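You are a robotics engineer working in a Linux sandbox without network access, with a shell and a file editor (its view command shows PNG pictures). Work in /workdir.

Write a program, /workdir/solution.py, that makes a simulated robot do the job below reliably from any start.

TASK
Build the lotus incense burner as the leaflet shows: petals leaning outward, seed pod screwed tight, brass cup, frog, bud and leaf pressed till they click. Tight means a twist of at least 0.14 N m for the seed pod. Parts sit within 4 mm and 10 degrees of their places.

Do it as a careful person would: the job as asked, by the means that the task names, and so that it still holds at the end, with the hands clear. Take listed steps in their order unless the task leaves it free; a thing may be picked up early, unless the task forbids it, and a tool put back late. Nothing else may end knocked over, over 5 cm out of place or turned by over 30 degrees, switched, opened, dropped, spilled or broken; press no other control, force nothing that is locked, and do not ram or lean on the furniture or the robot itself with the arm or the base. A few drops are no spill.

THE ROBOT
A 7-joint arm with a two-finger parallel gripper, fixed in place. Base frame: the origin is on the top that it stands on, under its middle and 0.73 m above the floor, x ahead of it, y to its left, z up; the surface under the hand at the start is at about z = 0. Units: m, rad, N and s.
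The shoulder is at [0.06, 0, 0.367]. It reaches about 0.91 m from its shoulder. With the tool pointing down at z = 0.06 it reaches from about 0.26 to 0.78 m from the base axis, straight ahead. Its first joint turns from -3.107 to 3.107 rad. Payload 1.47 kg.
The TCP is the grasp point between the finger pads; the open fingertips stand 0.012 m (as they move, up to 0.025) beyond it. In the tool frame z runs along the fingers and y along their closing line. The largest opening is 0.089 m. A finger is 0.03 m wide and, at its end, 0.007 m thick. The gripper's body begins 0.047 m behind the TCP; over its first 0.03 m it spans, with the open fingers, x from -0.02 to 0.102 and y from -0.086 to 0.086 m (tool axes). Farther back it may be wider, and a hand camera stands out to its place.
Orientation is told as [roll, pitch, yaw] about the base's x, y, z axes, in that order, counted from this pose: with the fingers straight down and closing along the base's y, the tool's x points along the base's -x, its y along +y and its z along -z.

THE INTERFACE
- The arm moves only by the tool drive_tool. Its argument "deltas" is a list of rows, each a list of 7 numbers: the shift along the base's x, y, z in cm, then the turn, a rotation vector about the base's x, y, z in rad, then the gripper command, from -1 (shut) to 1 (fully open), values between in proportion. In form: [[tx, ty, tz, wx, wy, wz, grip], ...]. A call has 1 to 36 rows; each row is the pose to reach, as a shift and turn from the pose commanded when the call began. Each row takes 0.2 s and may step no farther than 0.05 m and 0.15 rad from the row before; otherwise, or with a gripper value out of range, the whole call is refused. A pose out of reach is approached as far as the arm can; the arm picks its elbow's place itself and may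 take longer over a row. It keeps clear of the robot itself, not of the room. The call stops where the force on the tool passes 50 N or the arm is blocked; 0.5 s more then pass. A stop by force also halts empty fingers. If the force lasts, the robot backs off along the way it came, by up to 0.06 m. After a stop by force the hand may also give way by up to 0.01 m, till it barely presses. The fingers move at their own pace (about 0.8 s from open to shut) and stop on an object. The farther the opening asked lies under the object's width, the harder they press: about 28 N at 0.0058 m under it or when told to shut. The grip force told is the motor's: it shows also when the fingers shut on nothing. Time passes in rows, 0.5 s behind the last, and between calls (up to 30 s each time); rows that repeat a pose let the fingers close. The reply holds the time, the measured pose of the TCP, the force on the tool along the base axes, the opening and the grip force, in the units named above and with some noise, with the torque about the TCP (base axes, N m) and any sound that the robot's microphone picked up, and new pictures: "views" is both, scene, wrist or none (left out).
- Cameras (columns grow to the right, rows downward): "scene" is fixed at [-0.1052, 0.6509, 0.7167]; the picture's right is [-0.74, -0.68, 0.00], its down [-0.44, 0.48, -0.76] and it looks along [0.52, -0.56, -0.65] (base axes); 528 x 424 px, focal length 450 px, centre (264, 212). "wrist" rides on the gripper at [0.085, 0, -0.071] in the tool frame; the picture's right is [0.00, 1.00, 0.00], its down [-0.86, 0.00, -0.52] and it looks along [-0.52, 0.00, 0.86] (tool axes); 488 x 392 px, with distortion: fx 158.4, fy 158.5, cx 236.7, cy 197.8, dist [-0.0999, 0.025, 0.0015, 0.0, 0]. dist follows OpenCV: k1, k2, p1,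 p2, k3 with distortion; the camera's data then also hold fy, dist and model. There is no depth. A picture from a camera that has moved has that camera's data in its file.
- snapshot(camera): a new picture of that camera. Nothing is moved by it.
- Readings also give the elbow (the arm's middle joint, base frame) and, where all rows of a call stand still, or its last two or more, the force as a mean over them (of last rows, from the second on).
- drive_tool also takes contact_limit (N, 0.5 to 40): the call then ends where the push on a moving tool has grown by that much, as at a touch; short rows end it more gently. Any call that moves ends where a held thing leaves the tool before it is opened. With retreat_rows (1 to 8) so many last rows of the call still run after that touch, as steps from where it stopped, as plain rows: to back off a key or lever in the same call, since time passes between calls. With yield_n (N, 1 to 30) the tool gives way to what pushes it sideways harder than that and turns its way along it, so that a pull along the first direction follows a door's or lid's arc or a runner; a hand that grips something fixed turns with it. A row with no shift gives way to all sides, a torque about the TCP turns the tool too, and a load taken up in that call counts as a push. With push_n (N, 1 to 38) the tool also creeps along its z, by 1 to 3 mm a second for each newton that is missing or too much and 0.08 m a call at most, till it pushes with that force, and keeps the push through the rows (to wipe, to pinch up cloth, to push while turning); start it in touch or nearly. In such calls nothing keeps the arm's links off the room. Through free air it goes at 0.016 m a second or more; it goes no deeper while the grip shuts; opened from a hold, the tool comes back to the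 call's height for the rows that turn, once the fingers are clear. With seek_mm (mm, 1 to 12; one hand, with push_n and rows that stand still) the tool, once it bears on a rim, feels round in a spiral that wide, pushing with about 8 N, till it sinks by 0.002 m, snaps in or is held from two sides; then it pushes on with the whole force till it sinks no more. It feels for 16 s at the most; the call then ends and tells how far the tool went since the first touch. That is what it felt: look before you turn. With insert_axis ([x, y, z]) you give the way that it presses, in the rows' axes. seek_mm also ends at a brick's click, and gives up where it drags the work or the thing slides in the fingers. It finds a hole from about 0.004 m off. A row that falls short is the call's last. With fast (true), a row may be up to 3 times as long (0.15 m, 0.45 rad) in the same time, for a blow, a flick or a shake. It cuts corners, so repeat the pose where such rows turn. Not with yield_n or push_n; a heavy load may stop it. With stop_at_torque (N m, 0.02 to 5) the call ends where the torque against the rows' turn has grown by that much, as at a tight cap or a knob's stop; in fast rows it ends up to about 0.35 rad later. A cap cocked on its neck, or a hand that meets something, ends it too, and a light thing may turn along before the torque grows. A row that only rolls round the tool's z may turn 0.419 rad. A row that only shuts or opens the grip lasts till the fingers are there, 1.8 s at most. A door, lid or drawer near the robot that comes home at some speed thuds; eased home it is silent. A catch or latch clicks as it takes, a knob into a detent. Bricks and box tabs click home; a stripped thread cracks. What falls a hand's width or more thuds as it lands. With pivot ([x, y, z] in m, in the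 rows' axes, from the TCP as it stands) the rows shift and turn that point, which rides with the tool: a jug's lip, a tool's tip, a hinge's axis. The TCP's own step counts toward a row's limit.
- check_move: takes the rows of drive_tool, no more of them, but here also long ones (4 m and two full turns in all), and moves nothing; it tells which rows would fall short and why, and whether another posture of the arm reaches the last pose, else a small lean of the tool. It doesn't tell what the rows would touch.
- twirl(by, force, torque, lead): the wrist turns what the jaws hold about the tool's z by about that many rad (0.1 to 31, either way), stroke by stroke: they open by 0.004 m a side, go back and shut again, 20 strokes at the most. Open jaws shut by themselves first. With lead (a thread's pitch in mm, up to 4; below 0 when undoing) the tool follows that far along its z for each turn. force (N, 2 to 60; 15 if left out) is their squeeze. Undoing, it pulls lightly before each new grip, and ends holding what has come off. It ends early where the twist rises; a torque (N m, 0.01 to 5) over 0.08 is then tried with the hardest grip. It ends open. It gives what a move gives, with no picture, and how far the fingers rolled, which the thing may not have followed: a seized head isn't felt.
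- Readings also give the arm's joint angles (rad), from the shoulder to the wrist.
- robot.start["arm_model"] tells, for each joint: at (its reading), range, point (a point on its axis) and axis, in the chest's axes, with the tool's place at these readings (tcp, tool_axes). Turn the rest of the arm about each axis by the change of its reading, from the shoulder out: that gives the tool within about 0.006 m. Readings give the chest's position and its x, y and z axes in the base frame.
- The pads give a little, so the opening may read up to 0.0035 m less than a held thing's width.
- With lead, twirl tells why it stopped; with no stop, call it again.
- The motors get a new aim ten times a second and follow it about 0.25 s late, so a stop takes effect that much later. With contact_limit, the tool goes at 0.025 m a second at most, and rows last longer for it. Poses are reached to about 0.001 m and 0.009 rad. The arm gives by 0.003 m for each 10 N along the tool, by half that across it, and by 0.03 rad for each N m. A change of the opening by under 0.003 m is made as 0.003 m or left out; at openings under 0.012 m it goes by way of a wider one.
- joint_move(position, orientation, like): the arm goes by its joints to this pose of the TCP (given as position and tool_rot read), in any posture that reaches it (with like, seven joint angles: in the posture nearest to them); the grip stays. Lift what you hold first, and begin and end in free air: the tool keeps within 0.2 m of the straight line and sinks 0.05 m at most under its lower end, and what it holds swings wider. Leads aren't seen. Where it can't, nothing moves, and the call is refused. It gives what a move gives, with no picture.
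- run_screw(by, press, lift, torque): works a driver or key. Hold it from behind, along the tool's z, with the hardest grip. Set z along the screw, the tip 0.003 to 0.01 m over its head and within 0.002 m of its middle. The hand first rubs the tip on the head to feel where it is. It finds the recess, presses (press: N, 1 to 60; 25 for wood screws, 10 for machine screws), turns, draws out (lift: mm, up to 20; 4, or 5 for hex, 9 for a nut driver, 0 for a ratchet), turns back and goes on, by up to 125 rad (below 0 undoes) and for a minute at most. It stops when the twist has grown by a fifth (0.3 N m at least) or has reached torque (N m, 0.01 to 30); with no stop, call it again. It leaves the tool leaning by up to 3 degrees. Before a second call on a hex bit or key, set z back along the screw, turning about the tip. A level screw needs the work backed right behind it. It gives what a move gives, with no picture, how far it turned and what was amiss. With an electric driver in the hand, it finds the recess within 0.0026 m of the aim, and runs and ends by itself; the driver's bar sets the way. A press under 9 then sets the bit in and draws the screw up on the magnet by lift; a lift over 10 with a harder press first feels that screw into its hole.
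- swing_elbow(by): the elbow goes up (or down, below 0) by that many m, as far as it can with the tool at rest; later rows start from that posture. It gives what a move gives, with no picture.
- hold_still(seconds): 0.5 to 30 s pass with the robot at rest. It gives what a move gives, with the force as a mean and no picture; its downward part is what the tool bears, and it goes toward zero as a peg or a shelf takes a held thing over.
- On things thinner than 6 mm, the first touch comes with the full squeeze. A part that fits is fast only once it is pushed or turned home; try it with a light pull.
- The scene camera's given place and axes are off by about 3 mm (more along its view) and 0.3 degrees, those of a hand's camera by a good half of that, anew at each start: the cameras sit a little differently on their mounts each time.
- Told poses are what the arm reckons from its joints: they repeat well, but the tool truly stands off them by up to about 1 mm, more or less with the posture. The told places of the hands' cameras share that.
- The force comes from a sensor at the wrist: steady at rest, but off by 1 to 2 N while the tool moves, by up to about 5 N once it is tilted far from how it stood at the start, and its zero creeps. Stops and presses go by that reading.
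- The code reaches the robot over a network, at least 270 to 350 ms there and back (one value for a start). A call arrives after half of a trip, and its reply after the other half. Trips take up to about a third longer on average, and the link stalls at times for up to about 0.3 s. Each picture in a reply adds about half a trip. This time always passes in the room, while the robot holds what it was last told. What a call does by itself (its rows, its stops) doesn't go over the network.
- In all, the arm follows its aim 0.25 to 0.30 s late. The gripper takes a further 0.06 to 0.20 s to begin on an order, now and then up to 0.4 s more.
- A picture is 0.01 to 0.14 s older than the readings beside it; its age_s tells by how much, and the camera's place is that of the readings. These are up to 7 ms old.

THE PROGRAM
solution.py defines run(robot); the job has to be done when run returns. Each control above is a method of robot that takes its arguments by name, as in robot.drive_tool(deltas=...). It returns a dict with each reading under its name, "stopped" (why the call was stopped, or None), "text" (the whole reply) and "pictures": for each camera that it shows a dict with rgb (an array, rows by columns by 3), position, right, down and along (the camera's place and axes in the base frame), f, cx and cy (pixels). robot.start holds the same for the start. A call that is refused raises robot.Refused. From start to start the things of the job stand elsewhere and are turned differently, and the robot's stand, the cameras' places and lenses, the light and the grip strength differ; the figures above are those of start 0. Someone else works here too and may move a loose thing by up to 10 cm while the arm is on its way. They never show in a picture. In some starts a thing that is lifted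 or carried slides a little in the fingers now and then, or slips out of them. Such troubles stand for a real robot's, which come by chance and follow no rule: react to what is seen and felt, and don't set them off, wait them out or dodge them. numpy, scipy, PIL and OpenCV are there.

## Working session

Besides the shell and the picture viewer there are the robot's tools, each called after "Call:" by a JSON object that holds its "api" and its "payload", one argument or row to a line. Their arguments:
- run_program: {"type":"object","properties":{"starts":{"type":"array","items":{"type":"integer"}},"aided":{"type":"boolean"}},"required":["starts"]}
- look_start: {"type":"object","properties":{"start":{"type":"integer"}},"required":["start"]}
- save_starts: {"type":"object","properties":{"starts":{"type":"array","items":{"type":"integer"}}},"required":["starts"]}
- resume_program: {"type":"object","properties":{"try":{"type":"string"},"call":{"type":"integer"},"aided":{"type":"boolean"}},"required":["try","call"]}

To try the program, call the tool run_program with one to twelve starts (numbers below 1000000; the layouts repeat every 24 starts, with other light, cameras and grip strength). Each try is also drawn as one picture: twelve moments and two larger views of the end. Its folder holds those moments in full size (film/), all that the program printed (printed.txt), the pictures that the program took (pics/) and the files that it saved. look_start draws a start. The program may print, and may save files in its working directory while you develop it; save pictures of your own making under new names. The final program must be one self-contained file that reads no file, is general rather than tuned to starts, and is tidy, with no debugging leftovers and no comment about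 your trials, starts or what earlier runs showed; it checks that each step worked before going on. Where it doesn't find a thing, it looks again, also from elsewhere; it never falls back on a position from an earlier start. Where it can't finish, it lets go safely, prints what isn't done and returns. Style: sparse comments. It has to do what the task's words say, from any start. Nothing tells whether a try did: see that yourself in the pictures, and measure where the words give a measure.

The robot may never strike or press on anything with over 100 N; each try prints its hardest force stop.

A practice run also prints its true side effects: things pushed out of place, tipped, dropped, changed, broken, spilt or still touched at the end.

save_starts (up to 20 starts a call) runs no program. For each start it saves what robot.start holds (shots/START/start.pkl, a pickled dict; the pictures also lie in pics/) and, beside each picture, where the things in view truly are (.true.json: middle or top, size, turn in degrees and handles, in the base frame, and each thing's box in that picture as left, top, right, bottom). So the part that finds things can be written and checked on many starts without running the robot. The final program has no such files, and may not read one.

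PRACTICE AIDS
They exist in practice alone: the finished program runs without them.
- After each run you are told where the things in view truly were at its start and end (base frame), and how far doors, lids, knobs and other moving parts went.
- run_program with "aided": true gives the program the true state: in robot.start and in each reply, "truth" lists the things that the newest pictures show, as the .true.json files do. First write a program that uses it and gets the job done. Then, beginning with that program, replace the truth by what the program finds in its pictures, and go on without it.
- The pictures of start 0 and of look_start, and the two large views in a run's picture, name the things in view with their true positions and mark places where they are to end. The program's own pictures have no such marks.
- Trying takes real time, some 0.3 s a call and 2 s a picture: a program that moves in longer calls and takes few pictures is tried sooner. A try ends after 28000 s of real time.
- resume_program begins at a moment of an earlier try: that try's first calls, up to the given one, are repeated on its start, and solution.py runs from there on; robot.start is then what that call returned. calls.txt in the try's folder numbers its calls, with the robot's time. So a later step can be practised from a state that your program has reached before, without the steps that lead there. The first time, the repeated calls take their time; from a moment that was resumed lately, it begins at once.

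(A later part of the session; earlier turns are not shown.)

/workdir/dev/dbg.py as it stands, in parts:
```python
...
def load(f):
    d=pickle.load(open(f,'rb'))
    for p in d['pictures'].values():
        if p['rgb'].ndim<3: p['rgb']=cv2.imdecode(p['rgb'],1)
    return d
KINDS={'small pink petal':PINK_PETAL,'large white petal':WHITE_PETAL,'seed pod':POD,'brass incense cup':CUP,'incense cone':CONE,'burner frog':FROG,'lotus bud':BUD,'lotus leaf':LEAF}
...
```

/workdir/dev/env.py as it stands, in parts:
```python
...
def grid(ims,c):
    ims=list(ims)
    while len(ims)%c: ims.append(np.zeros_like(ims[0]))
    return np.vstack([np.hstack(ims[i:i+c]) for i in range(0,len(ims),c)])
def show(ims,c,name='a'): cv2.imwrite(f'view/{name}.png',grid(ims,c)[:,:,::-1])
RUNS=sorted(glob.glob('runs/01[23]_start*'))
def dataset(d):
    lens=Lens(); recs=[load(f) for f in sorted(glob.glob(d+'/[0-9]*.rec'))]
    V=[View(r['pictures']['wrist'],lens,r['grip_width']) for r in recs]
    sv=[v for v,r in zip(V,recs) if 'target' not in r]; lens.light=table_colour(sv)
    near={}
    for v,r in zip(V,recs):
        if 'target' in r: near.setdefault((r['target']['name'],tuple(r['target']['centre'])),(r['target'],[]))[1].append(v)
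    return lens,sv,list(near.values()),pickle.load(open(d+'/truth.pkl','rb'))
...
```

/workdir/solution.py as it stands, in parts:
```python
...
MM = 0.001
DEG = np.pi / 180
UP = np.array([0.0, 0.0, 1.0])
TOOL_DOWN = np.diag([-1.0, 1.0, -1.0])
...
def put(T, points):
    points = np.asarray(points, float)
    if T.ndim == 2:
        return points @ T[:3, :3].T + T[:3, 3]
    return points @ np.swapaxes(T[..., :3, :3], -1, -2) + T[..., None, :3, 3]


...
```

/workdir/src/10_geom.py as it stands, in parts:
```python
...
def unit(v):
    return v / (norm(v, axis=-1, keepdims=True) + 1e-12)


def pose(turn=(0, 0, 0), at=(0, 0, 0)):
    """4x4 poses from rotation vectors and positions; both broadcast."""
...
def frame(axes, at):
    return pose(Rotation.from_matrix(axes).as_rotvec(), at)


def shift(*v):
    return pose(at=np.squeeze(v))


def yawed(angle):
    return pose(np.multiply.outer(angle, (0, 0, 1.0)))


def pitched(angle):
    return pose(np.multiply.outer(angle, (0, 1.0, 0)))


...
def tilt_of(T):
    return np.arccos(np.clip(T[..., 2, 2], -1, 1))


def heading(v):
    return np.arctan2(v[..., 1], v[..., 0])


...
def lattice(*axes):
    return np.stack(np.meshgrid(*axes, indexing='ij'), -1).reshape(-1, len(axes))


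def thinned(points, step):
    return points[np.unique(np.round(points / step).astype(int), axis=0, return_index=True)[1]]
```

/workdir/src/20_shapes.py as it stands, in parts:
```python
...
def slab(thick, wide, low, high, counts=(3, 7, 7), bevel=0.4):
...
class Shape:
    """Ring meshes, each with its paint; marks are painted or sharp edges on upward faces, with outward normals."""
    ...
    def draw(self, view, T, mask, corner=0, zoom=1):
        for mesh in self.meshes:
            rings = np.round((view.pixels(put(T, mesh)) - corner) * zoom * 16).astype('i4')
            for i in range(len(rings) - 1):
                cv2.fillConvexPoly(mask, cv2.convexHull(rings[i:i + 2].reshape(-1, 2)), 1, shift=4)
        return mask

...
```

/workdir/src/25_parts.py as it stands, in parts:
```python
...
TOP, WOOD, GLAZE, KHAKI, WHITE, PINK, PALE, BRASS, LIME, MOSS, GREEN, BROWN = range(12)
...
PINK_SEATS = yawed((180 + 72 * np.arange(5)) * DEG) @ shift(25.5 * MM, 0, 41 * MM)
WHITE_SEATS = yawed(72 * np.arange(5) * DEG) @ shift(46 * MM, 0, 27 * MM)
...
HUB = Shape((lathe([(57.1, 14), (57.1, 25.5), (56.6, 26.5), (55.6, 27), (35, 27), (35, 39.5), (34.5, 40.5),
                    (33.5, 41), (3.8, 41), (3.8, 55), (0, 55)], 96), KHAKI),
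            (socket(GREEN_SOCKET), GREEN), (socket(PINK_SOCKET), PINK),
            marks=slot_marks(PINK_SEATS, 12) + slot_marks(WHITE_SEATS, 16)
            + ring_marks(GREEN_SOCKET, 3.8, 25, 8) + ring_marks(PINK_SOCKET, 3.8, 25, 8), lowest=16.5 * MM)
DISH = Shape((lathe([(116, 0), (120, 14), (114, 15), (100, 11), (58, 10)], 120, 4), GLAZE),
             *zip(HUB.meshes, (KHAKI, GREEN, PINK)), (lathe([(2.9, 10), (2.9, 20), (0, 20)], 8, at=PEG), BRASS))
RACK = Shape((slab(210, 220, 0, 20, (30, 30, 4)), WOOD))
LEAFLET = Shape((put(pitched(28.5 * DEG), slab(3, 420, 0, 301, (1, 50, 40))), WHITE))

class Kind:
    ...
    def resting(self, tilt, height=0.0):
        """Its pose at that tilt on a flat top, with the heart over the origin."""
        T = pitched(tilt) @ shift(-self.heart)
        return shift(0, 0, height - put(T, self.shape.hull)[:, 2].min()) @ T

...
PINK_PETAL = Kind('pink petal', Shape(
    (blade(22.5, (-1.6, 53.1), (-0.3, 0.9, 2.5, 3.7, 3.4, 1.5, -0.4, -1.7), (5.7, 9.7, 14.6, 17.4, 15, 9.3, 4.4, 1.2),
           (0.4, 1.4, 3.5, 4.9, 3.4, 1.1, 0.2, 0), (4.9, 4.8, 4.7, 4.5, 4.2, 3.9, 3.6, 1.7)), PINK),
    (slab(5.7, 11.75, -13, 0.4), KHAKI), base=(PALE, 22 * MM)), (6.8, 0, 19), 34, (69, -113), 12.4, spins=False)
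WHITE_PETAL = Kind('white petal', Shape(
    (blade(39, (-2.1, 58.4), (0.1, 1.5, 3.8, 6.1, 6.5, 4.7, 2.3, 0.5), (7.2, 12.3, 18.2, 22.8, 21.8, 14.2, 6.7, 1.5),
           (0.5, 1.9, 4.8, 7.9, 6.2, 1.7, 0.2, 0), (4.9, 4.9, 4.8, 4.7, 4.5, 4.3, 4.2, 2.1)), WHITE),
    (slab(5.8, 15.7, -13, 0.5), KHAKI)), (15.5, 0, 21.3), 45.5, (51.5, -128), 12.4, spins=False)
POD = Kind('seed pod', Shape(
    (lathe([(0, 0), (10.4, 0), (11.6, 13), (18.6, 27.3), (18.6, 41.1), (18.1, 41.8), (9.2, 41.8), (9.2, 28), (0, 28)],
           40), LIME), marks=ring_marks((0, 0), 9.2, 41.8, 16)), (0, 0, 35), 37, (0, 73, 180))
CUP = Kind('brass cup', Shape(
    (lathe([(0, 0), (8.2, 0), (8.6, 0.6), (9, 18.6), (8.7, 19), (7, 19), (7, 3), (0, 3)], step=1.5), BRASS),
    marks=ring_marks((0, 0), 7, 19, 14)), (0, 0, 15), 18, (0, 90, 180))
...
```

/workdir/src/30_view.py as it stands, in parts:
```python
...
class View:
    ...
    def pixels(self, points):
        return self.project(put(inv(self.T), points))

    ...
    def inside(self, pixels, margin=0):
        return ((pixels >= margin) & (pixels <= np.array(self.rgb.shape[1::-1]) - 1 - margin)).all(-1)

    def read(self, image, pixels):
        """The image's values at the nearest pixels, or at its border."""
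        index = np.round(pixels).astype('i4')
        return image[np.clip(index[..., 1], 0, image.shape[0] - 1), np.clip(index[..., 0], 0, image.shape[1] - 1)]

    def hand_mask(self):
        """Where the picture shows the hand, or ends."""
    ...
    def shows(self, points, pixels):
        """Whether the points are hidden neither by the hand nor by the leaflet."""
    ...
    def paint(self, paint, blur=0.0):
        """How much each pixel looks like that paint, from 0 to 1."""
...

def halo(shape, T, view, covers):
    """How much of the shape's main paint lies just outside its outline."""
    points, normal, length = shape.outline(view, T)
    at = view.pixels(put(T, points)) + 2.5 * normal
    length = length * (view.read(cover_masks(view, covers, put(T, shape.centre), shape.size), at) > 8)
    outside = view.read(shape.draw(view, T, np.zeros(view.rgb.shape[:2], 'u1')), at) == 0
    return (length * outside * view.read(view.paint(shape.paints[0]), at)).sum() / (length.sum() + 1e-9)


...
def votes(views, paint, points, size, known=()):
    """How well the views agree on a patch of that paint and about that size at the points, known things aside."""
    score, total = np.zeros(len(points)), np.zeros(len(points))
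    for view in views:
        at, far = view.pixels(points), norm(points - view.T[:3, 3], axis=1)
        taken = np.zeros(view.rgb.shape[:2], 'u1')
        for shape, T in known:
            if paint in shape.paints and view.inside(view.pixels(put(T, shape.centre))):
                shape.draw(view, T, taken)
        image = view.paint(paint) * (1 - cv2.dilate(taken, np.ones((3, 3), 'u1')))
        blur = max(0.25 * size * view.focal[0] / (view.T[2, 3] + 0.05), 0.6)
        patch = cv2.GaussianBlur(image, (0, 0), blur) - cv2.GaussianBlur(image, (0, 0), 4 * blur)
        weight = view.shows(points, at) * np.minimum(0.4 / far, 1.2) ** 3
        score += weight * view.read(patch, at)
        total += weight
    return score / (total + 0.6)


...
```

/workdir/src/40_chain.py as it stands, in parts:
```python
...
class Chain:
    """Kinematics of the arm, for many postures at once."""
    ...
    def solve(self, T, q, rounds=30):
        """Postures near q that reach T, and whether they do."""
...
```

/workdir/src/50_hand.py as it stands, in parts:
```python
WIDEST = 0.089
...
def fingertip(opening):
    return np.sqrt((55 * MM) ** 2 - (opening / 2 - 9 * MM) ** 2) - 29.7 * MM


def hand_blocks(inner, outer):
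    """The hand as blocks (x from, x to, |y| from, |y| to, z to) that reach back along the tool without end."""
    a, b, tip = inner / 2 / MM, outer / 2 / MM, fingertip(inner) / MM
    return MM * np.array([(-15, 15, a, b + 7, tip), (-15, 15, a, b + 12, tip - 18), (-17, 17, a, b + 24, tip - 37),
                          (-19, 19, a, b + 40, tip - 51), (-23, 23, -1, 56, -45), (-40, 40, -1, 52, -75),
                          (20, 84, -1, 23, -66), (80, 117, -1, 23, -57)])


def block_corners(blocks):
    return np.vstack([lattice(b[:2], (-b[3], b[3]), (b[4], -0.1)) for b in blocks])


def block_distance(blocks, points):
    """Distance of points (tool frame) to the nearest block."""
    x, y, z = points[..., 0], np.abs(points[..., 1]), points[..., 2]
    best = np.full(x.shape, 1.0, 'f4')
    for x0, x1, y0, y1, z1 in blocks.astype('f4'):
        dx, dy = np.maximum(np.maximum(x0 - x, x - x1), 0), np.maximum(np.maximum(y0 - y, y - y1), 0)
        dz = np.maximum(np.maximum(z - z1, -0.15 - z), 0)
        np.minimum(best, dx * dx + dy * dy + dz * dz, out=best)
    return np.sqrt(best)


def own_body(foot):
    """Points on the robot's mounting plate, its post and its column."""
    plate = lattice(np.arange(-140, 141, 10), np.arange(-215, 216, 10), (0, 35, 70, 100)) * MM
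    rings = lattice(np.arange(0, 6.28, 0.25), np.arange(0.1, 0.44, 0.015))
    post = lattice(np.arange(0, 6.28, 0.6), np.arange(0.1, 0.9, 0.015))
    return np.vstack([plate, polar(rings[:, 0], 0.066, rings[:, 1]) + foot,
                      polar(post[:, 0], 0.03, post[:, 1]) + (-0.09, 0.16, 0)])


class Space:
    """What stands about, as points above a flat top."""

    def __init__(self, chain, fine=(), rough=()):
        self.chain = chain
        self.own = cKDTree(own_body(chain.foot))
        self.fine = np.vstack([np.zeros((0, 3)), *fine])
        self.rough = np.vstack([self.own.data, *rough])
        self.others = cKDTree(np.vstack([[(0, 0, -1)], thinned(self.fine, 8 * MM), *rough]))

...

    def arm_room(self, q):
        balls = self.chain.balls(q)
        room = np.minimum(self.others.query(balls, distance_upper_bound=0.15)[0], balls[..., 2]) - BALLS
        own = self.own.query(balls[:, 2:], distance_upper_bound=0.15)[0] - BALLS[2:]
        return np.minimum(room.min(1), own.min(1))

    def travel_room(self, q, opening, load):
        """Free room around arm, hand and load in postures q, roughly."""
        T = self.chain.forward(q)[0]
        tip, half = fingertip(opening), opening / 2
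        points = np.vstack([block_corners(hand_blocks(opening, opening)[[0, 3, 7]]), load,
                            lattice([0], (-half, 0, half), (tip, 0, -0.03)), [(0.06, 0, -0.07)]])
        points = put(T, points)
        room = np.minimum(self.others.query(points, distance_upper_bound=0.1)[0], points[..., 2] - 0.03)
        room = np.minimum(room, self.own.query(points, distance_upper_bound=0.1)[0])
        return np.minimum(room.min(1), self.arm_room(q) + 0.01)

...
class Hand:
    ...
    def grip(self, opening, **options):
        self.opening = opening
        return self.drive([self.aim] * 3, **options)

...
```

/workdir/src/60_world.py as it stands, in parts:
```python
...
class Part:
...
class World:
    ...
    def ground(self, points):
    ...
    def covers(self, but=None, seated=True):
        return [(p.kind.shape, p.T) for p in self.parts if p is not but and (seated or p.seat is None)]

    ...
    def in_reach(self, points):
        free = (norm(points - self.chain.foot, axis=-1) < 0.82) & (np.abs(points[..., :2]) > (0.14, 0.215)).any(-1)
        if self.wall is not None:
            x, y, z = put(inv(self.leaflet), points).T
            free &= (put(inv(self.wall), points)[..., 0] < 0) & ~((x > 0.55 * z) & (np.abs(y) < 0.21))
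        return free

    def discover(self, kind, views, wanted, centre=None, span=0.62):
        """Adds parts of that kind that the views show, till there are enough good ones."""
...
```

```bash
cd /workdir; export OMP_NUM_THREADS=1 OPENBLAS_NUM_THREADS=1
cat > src/65_clutter.py <<'E'
class Clutter:
    """Room that no picture has shown to be empty, as a grid of cells over the top."""
    STEP = 8 * MM

    def __init__(self, world):
        self.world = world
        side, heights = np.arange(-0.72, 0.72, self.STEP), np.arange(0.006, 0.165, self.STEP)
        self.cells = (lattice(side, side, heights) + world.dish[:3, 3] * LEVEL).astype('f4')
        self.shape = len(side), len(side), len(heights)
        self.unknown = np.flatnonzero(world.in_reach(self.cells))
        self.points = np.zeros((0, 3))

    def clear_pixels(self, view):
        world = self.world
        clear = view.paint(TOP, 0.7) > 0.45
        for things, paints in (([(RACK, T) for T in world.racks], [WOOD]), ([(DISH, world.dish)], [GLAZE])):
            clear |= (drawn(view, things) > 0) & (sum(view.paint(paint, 0.7) for paint in paints) > 0.3)
        clear |= cv2.dilate(drawn(view, world.covers() + [(HUB, world.dish)]), np.ones((5, 5), 'u1')) > 0
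        clear = cv2.morphologyEx(clear.astype('u1'), cv2.MORPH_OPEN, np.ones((3, 3), 'u1'))
        return cv2.morphologyEx(clear, cv2.MORPH_CLOSE, np.ones((7, 7), 'u1')) > 0

    def carve(self, views):
        for view in views:
            cells = self.cells[self.unknown]
            at = view.pixels(cells)
            self.unknown = self.unknown[~(view.read(self.clear_pixels(view), at) & view.shows(cells, at))]
        solid = np.zeros(self.shape, bool)
        solid.flat[self.unknown] = True
        labels = ndimage.label(solid, np.ones((3, 3, 3)))[0]
        standing = np.intersect1d(labels[..., :4], np.flatnonzero(np.bincount(labels.ravel()) > 5))
        solid &= np.isin(labels, standing)
        self.points = self.cells[(solid & ~ndimage.binary_erosion(solid)).ravel()].astype(float)


E
python - <<'E'
s=open('src/30_view.py').read()
s=s.replace('''def halo(''','''def drawn(view, things):
    mask = np.zeros(view.rgb.shape[:2], 'u1')
    for shape, T in things:
        if put(inv(view.T) @ T, shape.centre)[2] > 0.04:
            shape.draw(view, T, mask)
    return mask


def halo(''')
s=s.replace('''        taken = np.zeros(view.rgb.shape[:2], 'u1')
        for shape, T in known:
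            if paint in shape.paints and view.inside(view.pixels(put(T, shape.centre))):
                shape.draw(view, T, taken)
''','''        taken = drawn(view, [(shape, T) for shape, T in known if paint in shape.paints])
''')
s=s.replace("view.read(shape.draw(view, T, np.zeros(view.rgb.shape[:2], 'u1')), at) == 0","view.read(drawn(view, [(shape, T)]), at) == 0")
open('src/30_view.py','w').write(s)
E
cat >> dev/env.py <<'E'
BYNAME={K.name:K for K in KINDS.values()}
def world_of(d):
    lens,sv,near,truth=dataset(d); C=Chain(load(d+'/start.rec')); W=World(C,lens); W.views=sv
    W.dish,W.racks,W.leaflet,W.wall,lens.correction,ps=pickle.load(open(d+'/world.pkl','rb'))
    lens.board=W.leaflet@pitched(28.5*DEG); W.parts=[Part(BYNAME[n],T,.8) for n,T in ps]
    return W,near,truth
def heightmap(W,pts,k=500):
    im=np.zeros((int(.9*k),int(1.3*k),3),'u1'); F=inv(shift(W.dish[:3,3])@yawed(heading(W.wall[:3,0])))
    def px(p): q=put(F,p); return np.c_[(.65-q[:,1])*k,(.5-q[:,0])*k].astype(int)
    pts=pts[np.argsort(pts[:,2])]
    cols=cv2.applyColorMap(np.clip(pts[:,2:]/.17*255,0,255).astype('u1'),cv2.COLORMAP_JET)[:,0,::-1]
    for p,c in zip(px(pts),cols): cv2.circle(im,tuple(map(int,p)),2,tuple(map(int,c)),-1)
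    for sh,T in W.covers()+[(DISH,W.dish)]+[(RACK,T) for T in W.racks]+[(LEAFLET,W.leaflet)]:
        cv2.polylines(im,[cv2.convexHull(px(put(T,sh.hull)).astype('i4'))],True,(255,255,255))
    cv2.circle(im,tuple(map(int,px(W.chain.foot[None])[0])),33,(255,0,255))
    return im
E
cat > /tmp/a.py <<'E'
exec(open('dev/env.py').read())
ims=[]
for d in [RUNS[i] for i in (0,1,3,8,10,13)]:
    W,near,truth=world_of(d); t0=time.time(); K=Clutter(W); K.carve(W.views); print(len(K.points),time.time()-t0); ims.append(heightmap(W,K.points))
show(ims,3)
E
python /tmp/a.py
```

```text
32603 0.8411905765533447
27831 0.6978263854980469
18685 0.5873651504516602
27395 0.5901157855987549
28349 0.5866279602050781
22129 0.5857493877410889
```

View /workdir/view/a.png

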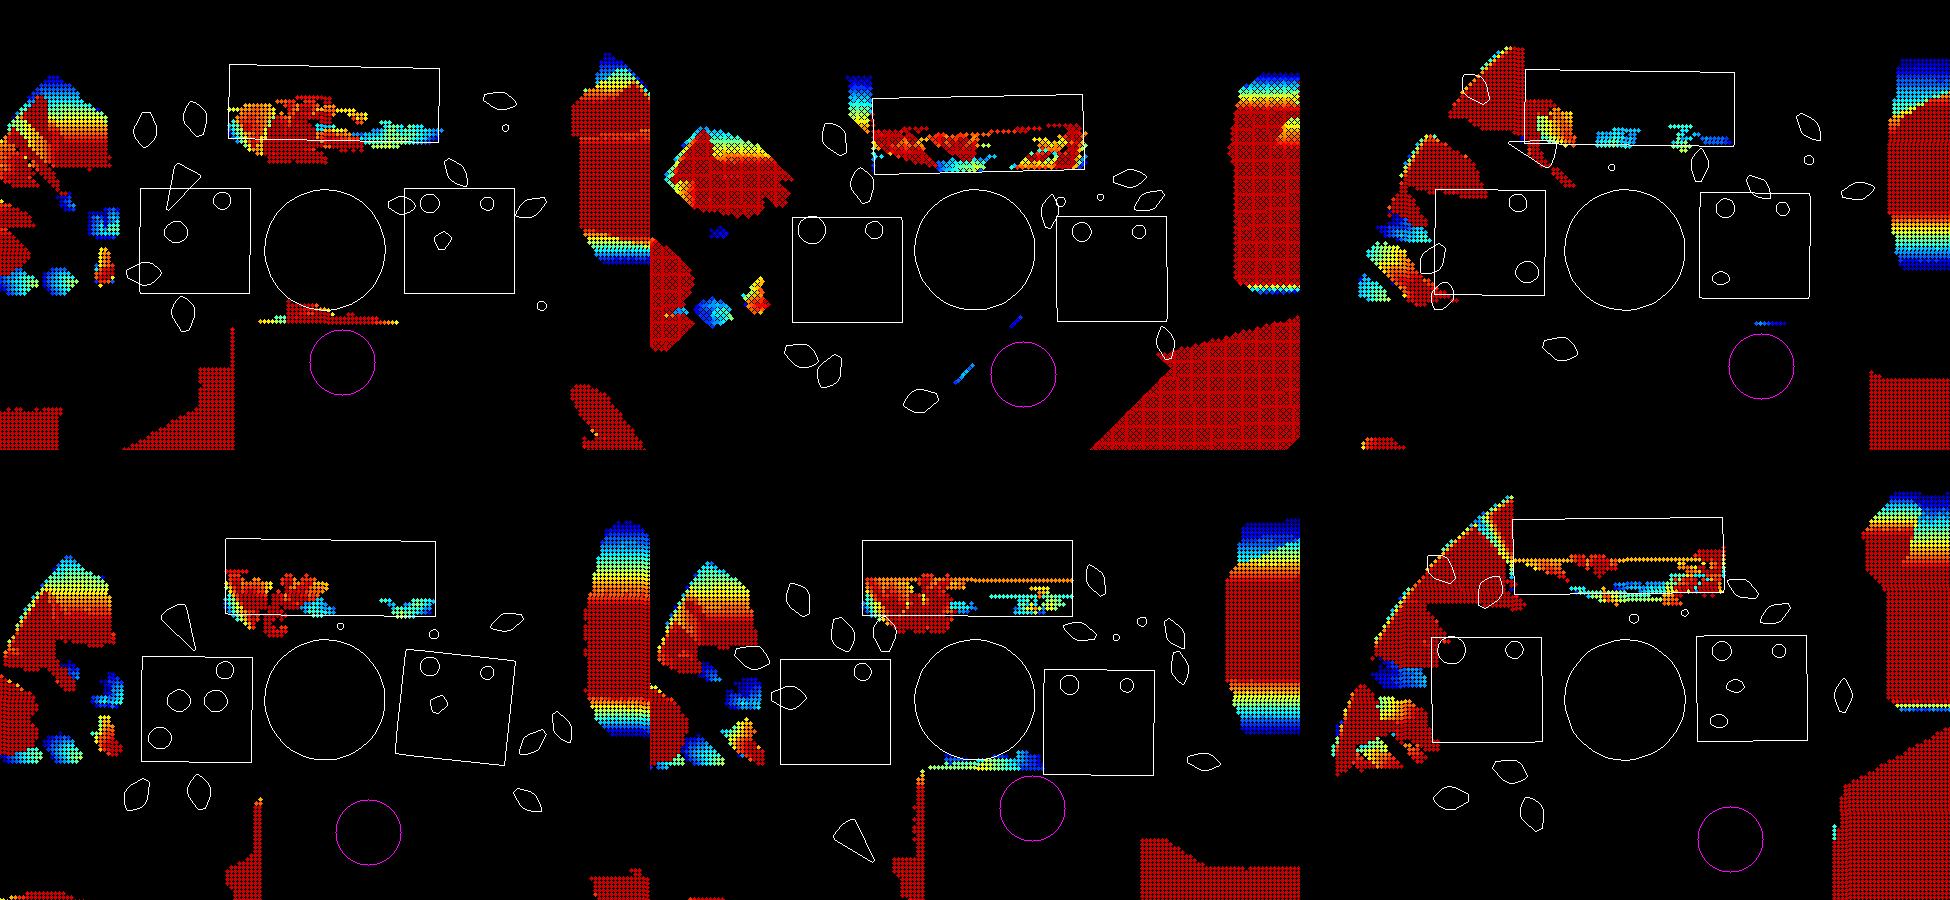

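```bash
cd /workdir; export OMP_NUM_THREADS=1 OPENBLAS_NUM_THREADS=1; python - <<'E'
s=open('src/65_clutter.py').read()
s=s.replace('''        clear |= cv2.dilate(drawn(view, world.covers() + [(HUB, world.dish)]), np.ones((5, 5), 'u1')) > 0
''','''        known = world.covers() + [(HUB, world.dish), (LEAFLET, world.leaflet), (PLATE, np.eye(4))]
        clear |= cv2.dilate(drawn(view, known), np.ones((5, 5), 'u1')) > 0
''')
s=s.rstrip()+'''

    def space(self, but=None):
        """Everything that stands about but that part."""
        world = self.world
        board = put(world.lens.board, lattice([-0.002], np.arange(-0.21, 0.211, 0.007), np.arange(0, 0.302, 0.007)))
        base = put(world.leaflet, lattice(np.arange(0, 0.19, 0.01), (-0.2, 0.2), [0.01]))
        wall = put(world.wall, lattice([0], np.arange(-0.9, 0.9, 0.02), np.arange(0, 0.9, 0.02)))
        things = world.covers(but) + [(DISH, world.dish)] + [(RACK, T) for T in world.racks]
        return Space(world.chain, [put(T, shape.points) for shape, T in things], [self.points, board, base, wall],
                     world.ground)


'''
open('src/65_clutter.py','w').write(s)
s=open('src/25_parts.py').read()
s=s.replace("LEAFLET = Shape(","PLATE = Shape((slab(280, 430, 0, 100), TOP))\nLEAFLET = Shape(")
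s=s.replace("RACK = Shape((slab(210, 220, 0, 20, (30, 30, 4)), WOOD))","RACK = Shape((slab(210, 220, 0, 20, (70, 70, 4)), WOOD))")
open('src/25_parts.py','w').write(s)

s=open('src/50_hand.py').read()
a=s.index("def block_distance("); b=s.index("def own_body(")
s=s[:a]+'''class HandField:
    """Distances to the hand with its fingers anywhere between two openings, on a grid of 1 mm in the tool's frame."""
    LOW, HIGH, FAR = np.array([-70, 0, -170]), np.array([145, 115, 52]), 20 * MM

    def __init__(self, inner, outer):
        blocks = hand_blocks(inner, outer)
        self.corners = block_corners(blocks)
        x, y, z = (np.arange(a, b + 1, dtype='f4') * np.float32(MM) for a, b in zip(self.LOW, self.HIGH))
        best = np.full((len(x), len(y), len(z)), self.FAR ** 2, 'f4')
        for x0, x1, y0, y1, z1 in blocks.astype('f4'):
            dx, dy, dz = ((v - np.clip(v, a, b)) ** 2 for v, a, b in ((x, x0, x1), (y, y0, y1), (z, -0.15, z1)))
            np.minimum(best, dx[:, None, None] + dy[:, None] + dz, out=best)
        self.grid = np.sqrt(best).astype('f2')

    def room(self, points, offsets):
        """The least distance of the points (tool's frame) from the hand, moved by each of the offsets."""
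        points = np.round(np.c_[points[:, 0], np.abs(points[:, 1]), points[:, 2]] / MM).astype('i4') - self.LOW
        top = self.HIGH - self.LOW
        points = points[((points >= 0) & (points <= top)).all(1)]
        points = points[self.grid[tuple(points.T)] < 0.99 * self.FAR]
        moved = np.clip(points - np.round(offsets / MM).astype('i4')[:, None], 0, top)
        return self.grid[moved[..., 0], moved[..., 1], moved[..., 2]].min(1, initial=self.FAR)


'''+s[b:]
a=s.index("    def __init__(self, chain, fine=(), rough=()):"); b=s.index("    def arm_room(")
s=s[:a]+'''    def __init__(self, chain, fine=(), rough=(), ground=None):
        self.chain, self.ground = chain, ground
        self.own = cKDTree(own_body(chain.foot))
        self.fine = np.vstack([np.zeros((0, 3)), *fine])
        self.rough = np.vstack([self.own.data, *rough])
        self.others = cKDTree(np.vstack([[(0, 0, -1)], thinned(self.fine, 8 * MM), *rough]))

    def hand_room(self, T, offsets, field):
        """For poses close together and each offset: the hand's room to things, also when raised, and to the ground."""
        corners = put(T, (field.corners[field.corners[:, 2] > -0.09] + offsets[:, None]).reshape(-1, 3))
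        floor = (corners[..., 2] - self.ground(corners)).reshape(len(T), len(offsets), -1).min(-1)
        room, centre = np.zeros(floor.shape), T[:, :3, 3].mean(0)
        far = norm(self.fine - centre, axis=1)
        fine = np.vstack([self.fine[far < 0.05], thinned(self.fine[(far >= 0.05) & (far < 0.2)], 4 * MM)])
        fine = fine[(fine[:, 2] > self.ground(fine) + 0.5 * MM) | (fine[:, 2] > self.ground(centre[None]) + 2 * MM)]
        coarse = thinned(fine, 4 * MM)
        fine = np.vstack([fine] + [(coarse - h * UP)[coarse[:, 2] > h] for h in (0.01, 0.022, 0.04)])
        rough = self.rough[norm(self.rough - centre, axis=1) < 0.22]
        for i in np.flatnonzero(floor.max(1) > 0):
            near, clutter = (field.room(put(inv(T[i]), points), offsets) for points in (fine, rough))
            room[i] = np.minimum(near, clutter - 4 * MM)
        return room, floor

'''+s[b:]
s=s.replace("block_corners(hand_blocks(opening, opening)[[0, 3, 7]]), load,","block_corners(hand_blocks(opening, opening)[[0, 3, 7]]), load,")
open('src/50_hand.py','w').write(s)
E
cat > src/70_plan.py <<'E'
# ---------------------------------------------------------------- choosing grips

def lead_in(T):
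    """The poses by way of which the hand comes to T: raised, then drawn back."""
    back = T @ shift(0, 0, -0.04)
    return shift(0.045 * UP) @ back, back


class Grips:
    """All ways to hold a kind of part: turns of the hand about the hold, each with a choice of spots on the pads."""

    def __init__(self, kind):
        self.kind = kind
        spins = np.arange(0, 360, 20) * DEG if kind.spins else np.array([0.0])
        leans = np.arange(-120, 121, 8 if kind.spins else 6) * DEG
        self.spin, self.lean, side = lattice(spins, leans, (0, np.pi)).T
        self.turns = shift(kind.hold) @ yawed(self.spin) @ pitched(self.lean) @ yawed(side) @ frame(TOOL_DOWN, (0, 0, 0))
        self.spins = len(spins)
        across, depth = lattice((0, 8, -8) if kind.spins else (0, 4, -4, 8, -8, 11, -11), (4, 5.5, 7, 10, 14)).T
        self.offsets = np.c_[across * MM, 0 * across, depth * MM - fingertip(kind.width)]
        self.cost = 0.06 * np.maximum(9 - depth, 0) + 0.05 * np.maximum(np.abs(across) - 6, 0) + 0.003 * np.abs(across)
        self.wide = min(kind.width + 9 * MM, WIDEST)
        self.taking = HandField(kind.width, self.wide)
        self.leaving = HandField(kind.width, kind.width + 3 * MM)
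        body = HandField(self.wide, self.wide)
        count = len(self.turns) // self.spins
        own = [body.room(put(inv(T), kind.shape.points), self.offsets) for T in self.turns[:count]]
        self.fits = np.tile(np.array(own) > 3 * MM, (self.spins, 1))

    def tool(self, turn, spot):
        return self.turns[turn] @ shift(self.offsets[spot])

    def costs(self, T, space, near, field, allowed):
        """For the part at T the cost of each allowed grip, infinite where it can't be had, and the arm's postures."""
        poses, allowed = T @ self.turns, allowed & self.fits
        costs, postures = np.full(self.fits.shape, np.inf), np.zeros((len(poses), 7))
        i = np.flatnonzero(allowed.any(1) & (poses[:, 2, 2] < -0.2))
        if len(i):
            room, floor = space.hand_room(poses[i], self.offsets, field)
            free = allowed[i] & (room > 1.2 * MM) & (floor > 1.5 * MM)
            costs[i] = np.where(free, 150 * np.maximum(6 * MM - room, 0) + 100 * np.maximum(3 * MM - floor, 0), np.inf)
            i = i[free.any(1)]
        if len(i):
            poses = poses[i] @ pose(at=self.offsets[(costs[i] + self.cost).argmin(1)])
            q, cost = space.postures(poses, near)
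            postures[i], done = space.chain.solve(lead_in(poses)[0], q)
            done &= (np.abs(postures[i] - q).max(1) < 0.9) & (space.arm_room(postures[i]) > 0.012)
            costs[i] += np.where(done, cost, np.inf)[:, None]
        return costs, postures


class Options:
    """The grips that can be had on a part at one pose; a round part's spin is left free."""

    def __init__(self, grips, T, space, near, field, allowed=True):
        kind, self.grips, self.T = grips.kind, grips, T
        allowed = np.broadcast_to(allowed, (len(grips.turns) // (grips.spins if kind.round else 1), len(grips.offsets)))
        costs, self.postures = grips.costs(T, space, near, field, np.tile(allowed, (len(grips.turns) // len(allowed), 1)))
        costs = costs.reshape(-1, *allowed.shape)
        self.costs, self.turn = costs.min(0), costs.argmin(0) * len(allowed) + np.arange(len(allowed))[:, None]
        self.open = np.isfinite(self.costs)

    def tool(self, grip):
        return self.T @ self.grips.tool(self.turn[grip], grip[1])

    def posture(self, grip):
        return self.postures[self.turn[grip]]


def best_pair(first, second):
    """The cost of the best grip that both options have, and that grip."""
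    costs = first.costs + second.costs + first.grips.cost
    return costs.min(), np.unravel_index(costs.argmin(), costs.shape)


E
cat > dev/t_plan.py <<'E'
exec(open('dev/env.py').read())
G={K:Grips(K) for K in (PINK_PETAL,WHITE_PETAL)}
runs=[r for r in RUNS if not sys.argv[1:] or r[-2:] in sys.argv[1:]]
for d in runs:
    W,near,truth=world_of(d); K=Clutter(W); K.carve(W.views+[v for t,vs in near for v in vs]); q0=W.chain.rest; t0=time.time()
    for p in W.parts:
        if p.kind in(POD,CUP): p.seat=shift(0,0,.041 if p.kind is POD else .075); p.T=W.dish@p.seat
    print(d[-2:],round(norm(W.dish[:2,3]-W.chain.foot[:2]),2),end=' ')
    for kind,seats in((PINK_PETAL,PINK_SEATS),(WHITE_PETAL,WHITE_SEATS)):
        g=G[kind]; ps=[p for p in W.parts if p.kind is kind]
        picks=[Options(g,p.T,K.space(p),q0,g.taking) for p in ps]; tilts=[round(tilt_of(p.T)/DEG) for p in ps]
        g0=Options(g,shift(W.chain.foot+.42*unit(W.dish[:3,3]-W.chain.foot))@yawed(1.5)@kind.resting(kind.lies[0]),Space(W.chain,ground=lambda p:0*p[...,0]),q0,g.taking)
        for p,s in zip(ps,seats): p.seat=s; p.T=W.dish@s
        puts=[Options(g,p.T,K.space(p),q0,g.leaving) for p in ps]
        f=lambda c:'-' if c>99 else f'{min(c*2,9):.0f}'
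        print('|',' '.join(f"{t}:{f(a.costs.min())}/"+''.join(f(best_pair(a,b)[0]) for b in puts) for t,a in zip(tilts,picks)),'free',''.join(f(best_pair(g0,b)[0]) for b in puts),'any',''.join(f(b.costs.min()) for b in puts),end=' ')
    print(f'{time.time()-t0:.0f}s')
E
python dev/t_plan.py 24 25 26 28 30 31 33 > /tmp/o1 2>&1 & python dev/t_plan.py 35 37 38 41 43 44 47 > /tmp/o2 2>&1; wait; cat /tmp/o1 /tmp/o2
```

```text
24 0.23 | 35:2/----- 69:3/----- 69:2/----- 69:1/----- 47:1/98567 free ----- any 94223 | 1:0/22772 46:-/----- 51:1/----- 51:1/----- 52:4/----- free ----- any 11441 5s
25 0.27 | 70:3/---- 69:3/---- 71:1/---- 68:-/---- free ---- any 2522 | 50:-/----- 51:1/----- 51:-/----- 52:1/----- 52:1/----- free ----- any 11221 4s
26 0.29 | 70:-/----- 70:0/----- 69:-/----- 70:0/----- 70:-/----- free ----- any 53223 | 1:1/12--1 51:1/----- 52:3/----- 51:2/----- 52:1/----- free ----- any 01--1 4s
28 0.36 | 69:1/----- 69:1/----- 69:0/----- 46:-/----- 2:1/--655 free ----- any 23222 | 51:1/----- 1:0/12222 23:3/----- 45:-/----- 51:-/----- free --89- any 01111 4s
30 0.3 | 70:0/----- 69:3/----- 68:-/----- 70:3/----- 2:1/--334 free ----- any 53222 | 51:1/----- 51:1/----- 1:0/11441 1:0/11341 1:1/11351 free ----- any 01111 4s
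31 0.3 | 69:1/----- 70:1/----- 117:-/----- 70:1/----- 70:-/----- free ----- any 44222 | 51:1/----- 51:1/----- 1:1/22232 1:1/22233 51:1/----- free ----8 any 11111 4s
33 0.21 | 69:0/----- 69:0/----- 66:1/----- 69:1/----- 70:2/----- free ----- any 86223 | 52:1/----- 1:1/23896 24:2/----- 52:1/----- 51:-/----- free ----- any 11671 5s
35 0.31 | 54:1/----- 69:0/----- 69:-/----- 68:-/----- 69:-/----- free ----- any 44222 | 51:-/----- 51:1/----- 30:1/44344 51:0/----- 52:3/----- free ----- any 11111 4s
37 0.28 | 69:0/----- 117:-/----- 69:1/----- 69:1/----- 48:1/98577 free ----- any 63222 | 1:0/12441 51:1/----- 2:0/12541 1:0/12441 51:0/----- free ----6 any 11221 4s
38 0.27 | 69:1/----- 69:1/----- 69:2/----- 69:1/----- 70:-/----- free ----- any 2--22 | 1:1/22235 51:-/----- 51:1/----- 51:3/----- 51:-/----- free 86--9 any 11112 4s
41 0.25 | 70:2/----- 70:-/----- 70:1/----- 70:1/----- 71:1/----- free ----- any 66223 | 45:-/----- 51:0/----- 50:1/----- 52:0/----- 52:0/----- free ----- any 11331 4s
43 0.25 | 69:1/----- 69:1/----- 69:-/----- 38:1/----- 114:-/----- free ----- any 65223 | 1:1/23555 51:1/-6--- 51:-/----- 51:-/----- 52:1/----- free -7--- any 11331 4s
44 0.31 | 37:3/----- 70:1/----- 69:1/----- 35:-/----- 2:-/----- free ----- any 44222 | 52:1/----- 47:-/----- 51:1/----- 51:0/----- 52:1/----- free ----7 any 11111 4s
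47 0.35 | 69:1/----- 69:1/----- 69:1/----- 1:1/65334 4:1/--334 free ----- any 33222 | 51:1/---9- 51:1/---9- 51:1/----- 51:4/----- 51:1/----- free ---9- any 10111 5s
```

```bash
cd /workdir; export OMP_NUM_THREADS=1 OPENBLAS_NUM_THREADS=1; cat > /tmp/a.py <<'E'
exec(open('dev/env.py').read())
W,near,truth=world_of(RUNS[4]); K=Clutter(W); K.carve(W.views+[v for t,vs in near for v in vs]); q0=W.chain.rest
for p in W.parts:
    if p.kind in(POD,CUP): p.seat=shift(0,0,.041 if p.kind is POD else .075); p.T=W.dish@p.seat
for kind,seats in((PINK_PETAL,PINK_SEATS),(WHITE_PETAL,WHITE_SEATS)):
    g=Grips(kind); ps=[p for p in W.parts if p.kind is kind]
    for p,s in zip(ps,seats): p.seat=s; p.T=W.dish@s
    S0=Space(W.chain,ground=lambda p:0*p[...,0]); T0=shift(.4,0,0)@kind.resting(kind.lies[0])
    print(kind.name,put(T0,kind.hold), fingertip(kind.width))
    r0,f0=S0.hand_room(T0@g.turns,g.offsets,g.taking)
    r1,f1=K.space(ps[2]).hand_room(ps[2].T@g.turns,g.offsets,g.leaving)
    for i in range(len(g.turns)):
        if -60<g.lean[i]/DEG<20 and round(g.lean[i]/DEG)%12==0:
            print(round(g.lean[i]/DEG),'cam out' if g.turns[i][0,0]>0 else 'cam in ','pick',''.join(f'{np.clip(x*1000,0,9):.0f}' for x in f0[i]*g.fits[i]),'put',''.join(f'{np.clip(x*1000,0,9):.0f}' for x in r1[i]))
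print(g.offsets[::5,0])
E
python /tmp/a.py
```

```text
pink petal [0.39 0.   0.01] 0.024715071441651162
-60 cam in  pick 10000200001000031000000003200000000 put 00000000000000000000000000000000000
-60 cam out pick 10000100002000000000310000000032000 put 00000000000000000000000000000000000
-48 cam in  pick 00000000000000010000000002100000000 put 00000000000000000000000000000000000
-48 cam out pick 00000000000000000000100000000021000 put 00000000000000000000000000000000000
-36 cam in  pick 00000000000000000000000002100000000 put 00000000000000000000000000000000000
-36 cam out pick 00000000000000000000000000000021000 put 00000000000000000000000000000000000
-24 cam in  pick 00000000000000000000000002100000000 put 00000000000000000000000000000000000
-24 cam out pick 00000000000000000000000000000000000 put 00000000000000000000000000000000000
-12 cam in  pick 00000000000000000000000002100000000 put 00000000000000000000000000000011100
-12 cam out pick 00000000000000000000000000000000000 put 00000000000000000000000001110000000
0 cam in  pick 00000000000000000000000002210000000 put 00000000000000000000000000000022222
0 cam out pick 00000000000000000000000000000000000 put 00000000000000000000000002222200000
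12 cam in  pick 00000000000000000000000000000000000 put 00000000000000000000000000000022110
12 cam out pick 00000000000000000000000000000000000 put 00000000000000000000000002211000000
white petal [0.4  0.   0.01] 0.02355352101035198
-60 cam in  pick 54200432006430042100653003200075410 put 00000000000000000000000000000000000
-60 cam out pick 54200643004320065300421007541032000 put 00000000000000000000000000000000000
-48 cam in  pick 65300754106530075410643007641064300 put 00000000000000000000000000000000000
-48 cam out pick 65300653007541064300754106430076410 put 00000000000000000000000000000000000
-36 cam in  pick 32000432002100064300100006531000000 put 00000000000000000000000000000000000
-36 cam out pick 32000210004320010000643000000065310 put 00000000000000000000000000000000000
-24 cam in  pick 10000310000000043200000006531000000 put 00000000000000000000000000000000000
-24 cam out pick 10000000003100000000432000000065310 put 00000000000000000000000000000000000
-12 cam in  pick 00000100000000043100000006431000000 put 00000000001110000000554330000087663
-12 cam out pick 00000000000000000000100000000032100 put 00000111000000055433000008766600000
0 cam in  pick 00000000000000032100000006542000000 put 55553111109999700000999980000099999
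0 cam out pick 00000000000000000000000000000000000 put 55553999971111099998000009999900000
12 cam in  pick 00000000000000033210000006553100000 put 87755533229999811000999990000099999
12 cam out pick 00000000000000000000000000000000000 put 87755999985332299999110009999900000
[ 0.    0.   -0.    0.01 -0.01  0.01 -0.01]
```

```bash
cd /workdir; export OMP_NUM_THREADS=1 OPENBLAS_NUM_THREADS=1
cat > /tmp/a.py <<'E'
exec(open('dev/env.py').read())
ims=[]
for d in [RUNS[i] for i in (0,4,7,12)]:
    W,near,truth=world_of(d); V=W.views+[v for t,vs in near for v in vs]
    for R in sorted(W.racks,key=lambda R:put(inv(W.leaflet),R[:3,3])[1]):
        if R[:3,0]@W.leaflet[:3,0]<0: R=R@yawed(np.pi)
        g=lattice(np.arange(115,-115,-.5),np.arange(115,-115,-.5),[20])*MM; P=put(R,g); L=[]
        for v in sorted(V,key=lambda v:norm(v.T[:3,3]-R[:3,3]))[:6]:
            at=v.pixels(P).astype('f4').reshape(460,460,2); im=cv2.remap(v.rgb,at,None,cv2.INTER_CUBIC)*(125/W.lens.light); im[v.read(v.hand_mask(),at)]=np.nan; L.append(im)
        im=np.nan_to_num(np.nanmedian(L,0)).clip(0,255).astype('u1'); ims.append(im)
        gr=im.mean(-1); med=np.median(gr); lab,n=ndimage.label(gr<.55*med); out=[]
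        for k in range(1,n+1):
            ys,xs=np.nonzero(lab==k)
            if 60<len(ys)<700: out.append(f'({115-ys.mean()/2:.1f},{115-xs.mean()/2:.1f}) {np.ptp(ys)/2+.5}x{np.ptp(xs)/2+.5}')
        print(' '.join(out))
show([cv2.resize(i,(345,345)) for i in ims],4)
E
python /tmp/a.py 2>/dev/null
```

```text
(95.0,111.6) 17.5x10.5 (94.1,73.2) 4.5x4.5 (92.2,93.7) 5.0x6.0 (85.3,75.1) 9.0x11.5 (82.0,90.4) 6.5x6.5 (75.9,-50.7) 7.0x7.5 (69.8,77.0) 10.0x9.5 (64.1,-112.7) 20.0x4.0 (71.1,88.0) 4.5x8.5 (18.3,113.1) 12.0x4.5 (-4.3,-34.7) 6.0x12.5 (-74.1,67.7) 5.5x12.0 (-74.1,-0.8) 5.5x12.5 (-74.3,-68.5) 6.0x12.5
(80.1,71.1) 8.5x8.5 (69.6,48.7) 10.5x6.0 (-0.1,-36.1) 6.5x16.5 (-75.3,70.9) 6.5x10.5 (-75.2,1.1) 6.5x16.5 (-75.2,-73.2) 6.5x17.0 (-109.8,13.6) 9.5x19.0 (-109.0,39.6) 9.0x13.5
(80.1,74.2) 13.5x12.5 (82.7,112.4) 5.0x5.0 (74.9,-50.7) 6.5x6.5 (70.9,64.6) 5.5x5.0 (-5.5,32.9) 6.0x12.5 (-5.4,-35.1) 6.0x12.0 (-75.4,-69.0) 6.0x12.5 (-75.5,-0.8) 5.5x12.0
(79.6,70.1) 8.5x8.5 (33.2,-22.5) 25.0x18.0 (10.0,112.9) 6.0x4.5 (-0.3,37.1) 6.0x17.0 (-23.4,112.8) 40.5x4.5 (-37.9,71.5) 4.5x10.0 (-43.1,84.2) 10.5x21.5 (-75.2,0.1) 6.0x16.5
(110.3,99.9) 9.5x20.0 (83.3,113.3) 7.0x4.5 (75.8,-49.8) 8.0x7.0 (50.4,112.6) 25.0x5.5 (-4.0,34.2) 6.5x12.0 (-3.9,-34.5) 6.0x12.5 (-74.2,-68.2) 6.5x13.0 (-74.4,67.8) 6.5x12.0 (-74.2,-0.4) 6.0x12.0 (-101.7,110.0) 36.0x22.5
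(107.7,56.2) 7.5x7.0 (93.0,112.2) 18.5x6.0 (-0.1,36.8) 7.0x17.0 (-0.0,-37.2) 6.5x17.0 (-75.1,73.8) 6.5x16.5 (-75.1,0.0) 6.5x16.5 (-75.2,-74.2) 6.5x17.0
(81.0,51.9) 8.5x8.0 (79.1,62.1) 7.5x8.0 (77.1,-50.8) 7.0x6.5 (71.5,49.3) 7.5x5.0 (-3.3,33.0) 6.0x12.5 (-3.3,-34.9) 6.0x12.5 (-18.7,-105.3) 30.0x20.0 (-73.5,-68.9) 6.0x12.5 (-73.7,67.1) 6.0x12.0
(78.9,69.4) 8.5x8.5 (-1.2,36.4) 7.0x17.0 (-1.2,-37.4) 6.5x17.0 (-76.2,-0.4) 6.5x16.5 (-76.3,-74.3) 6.0x16.0
```

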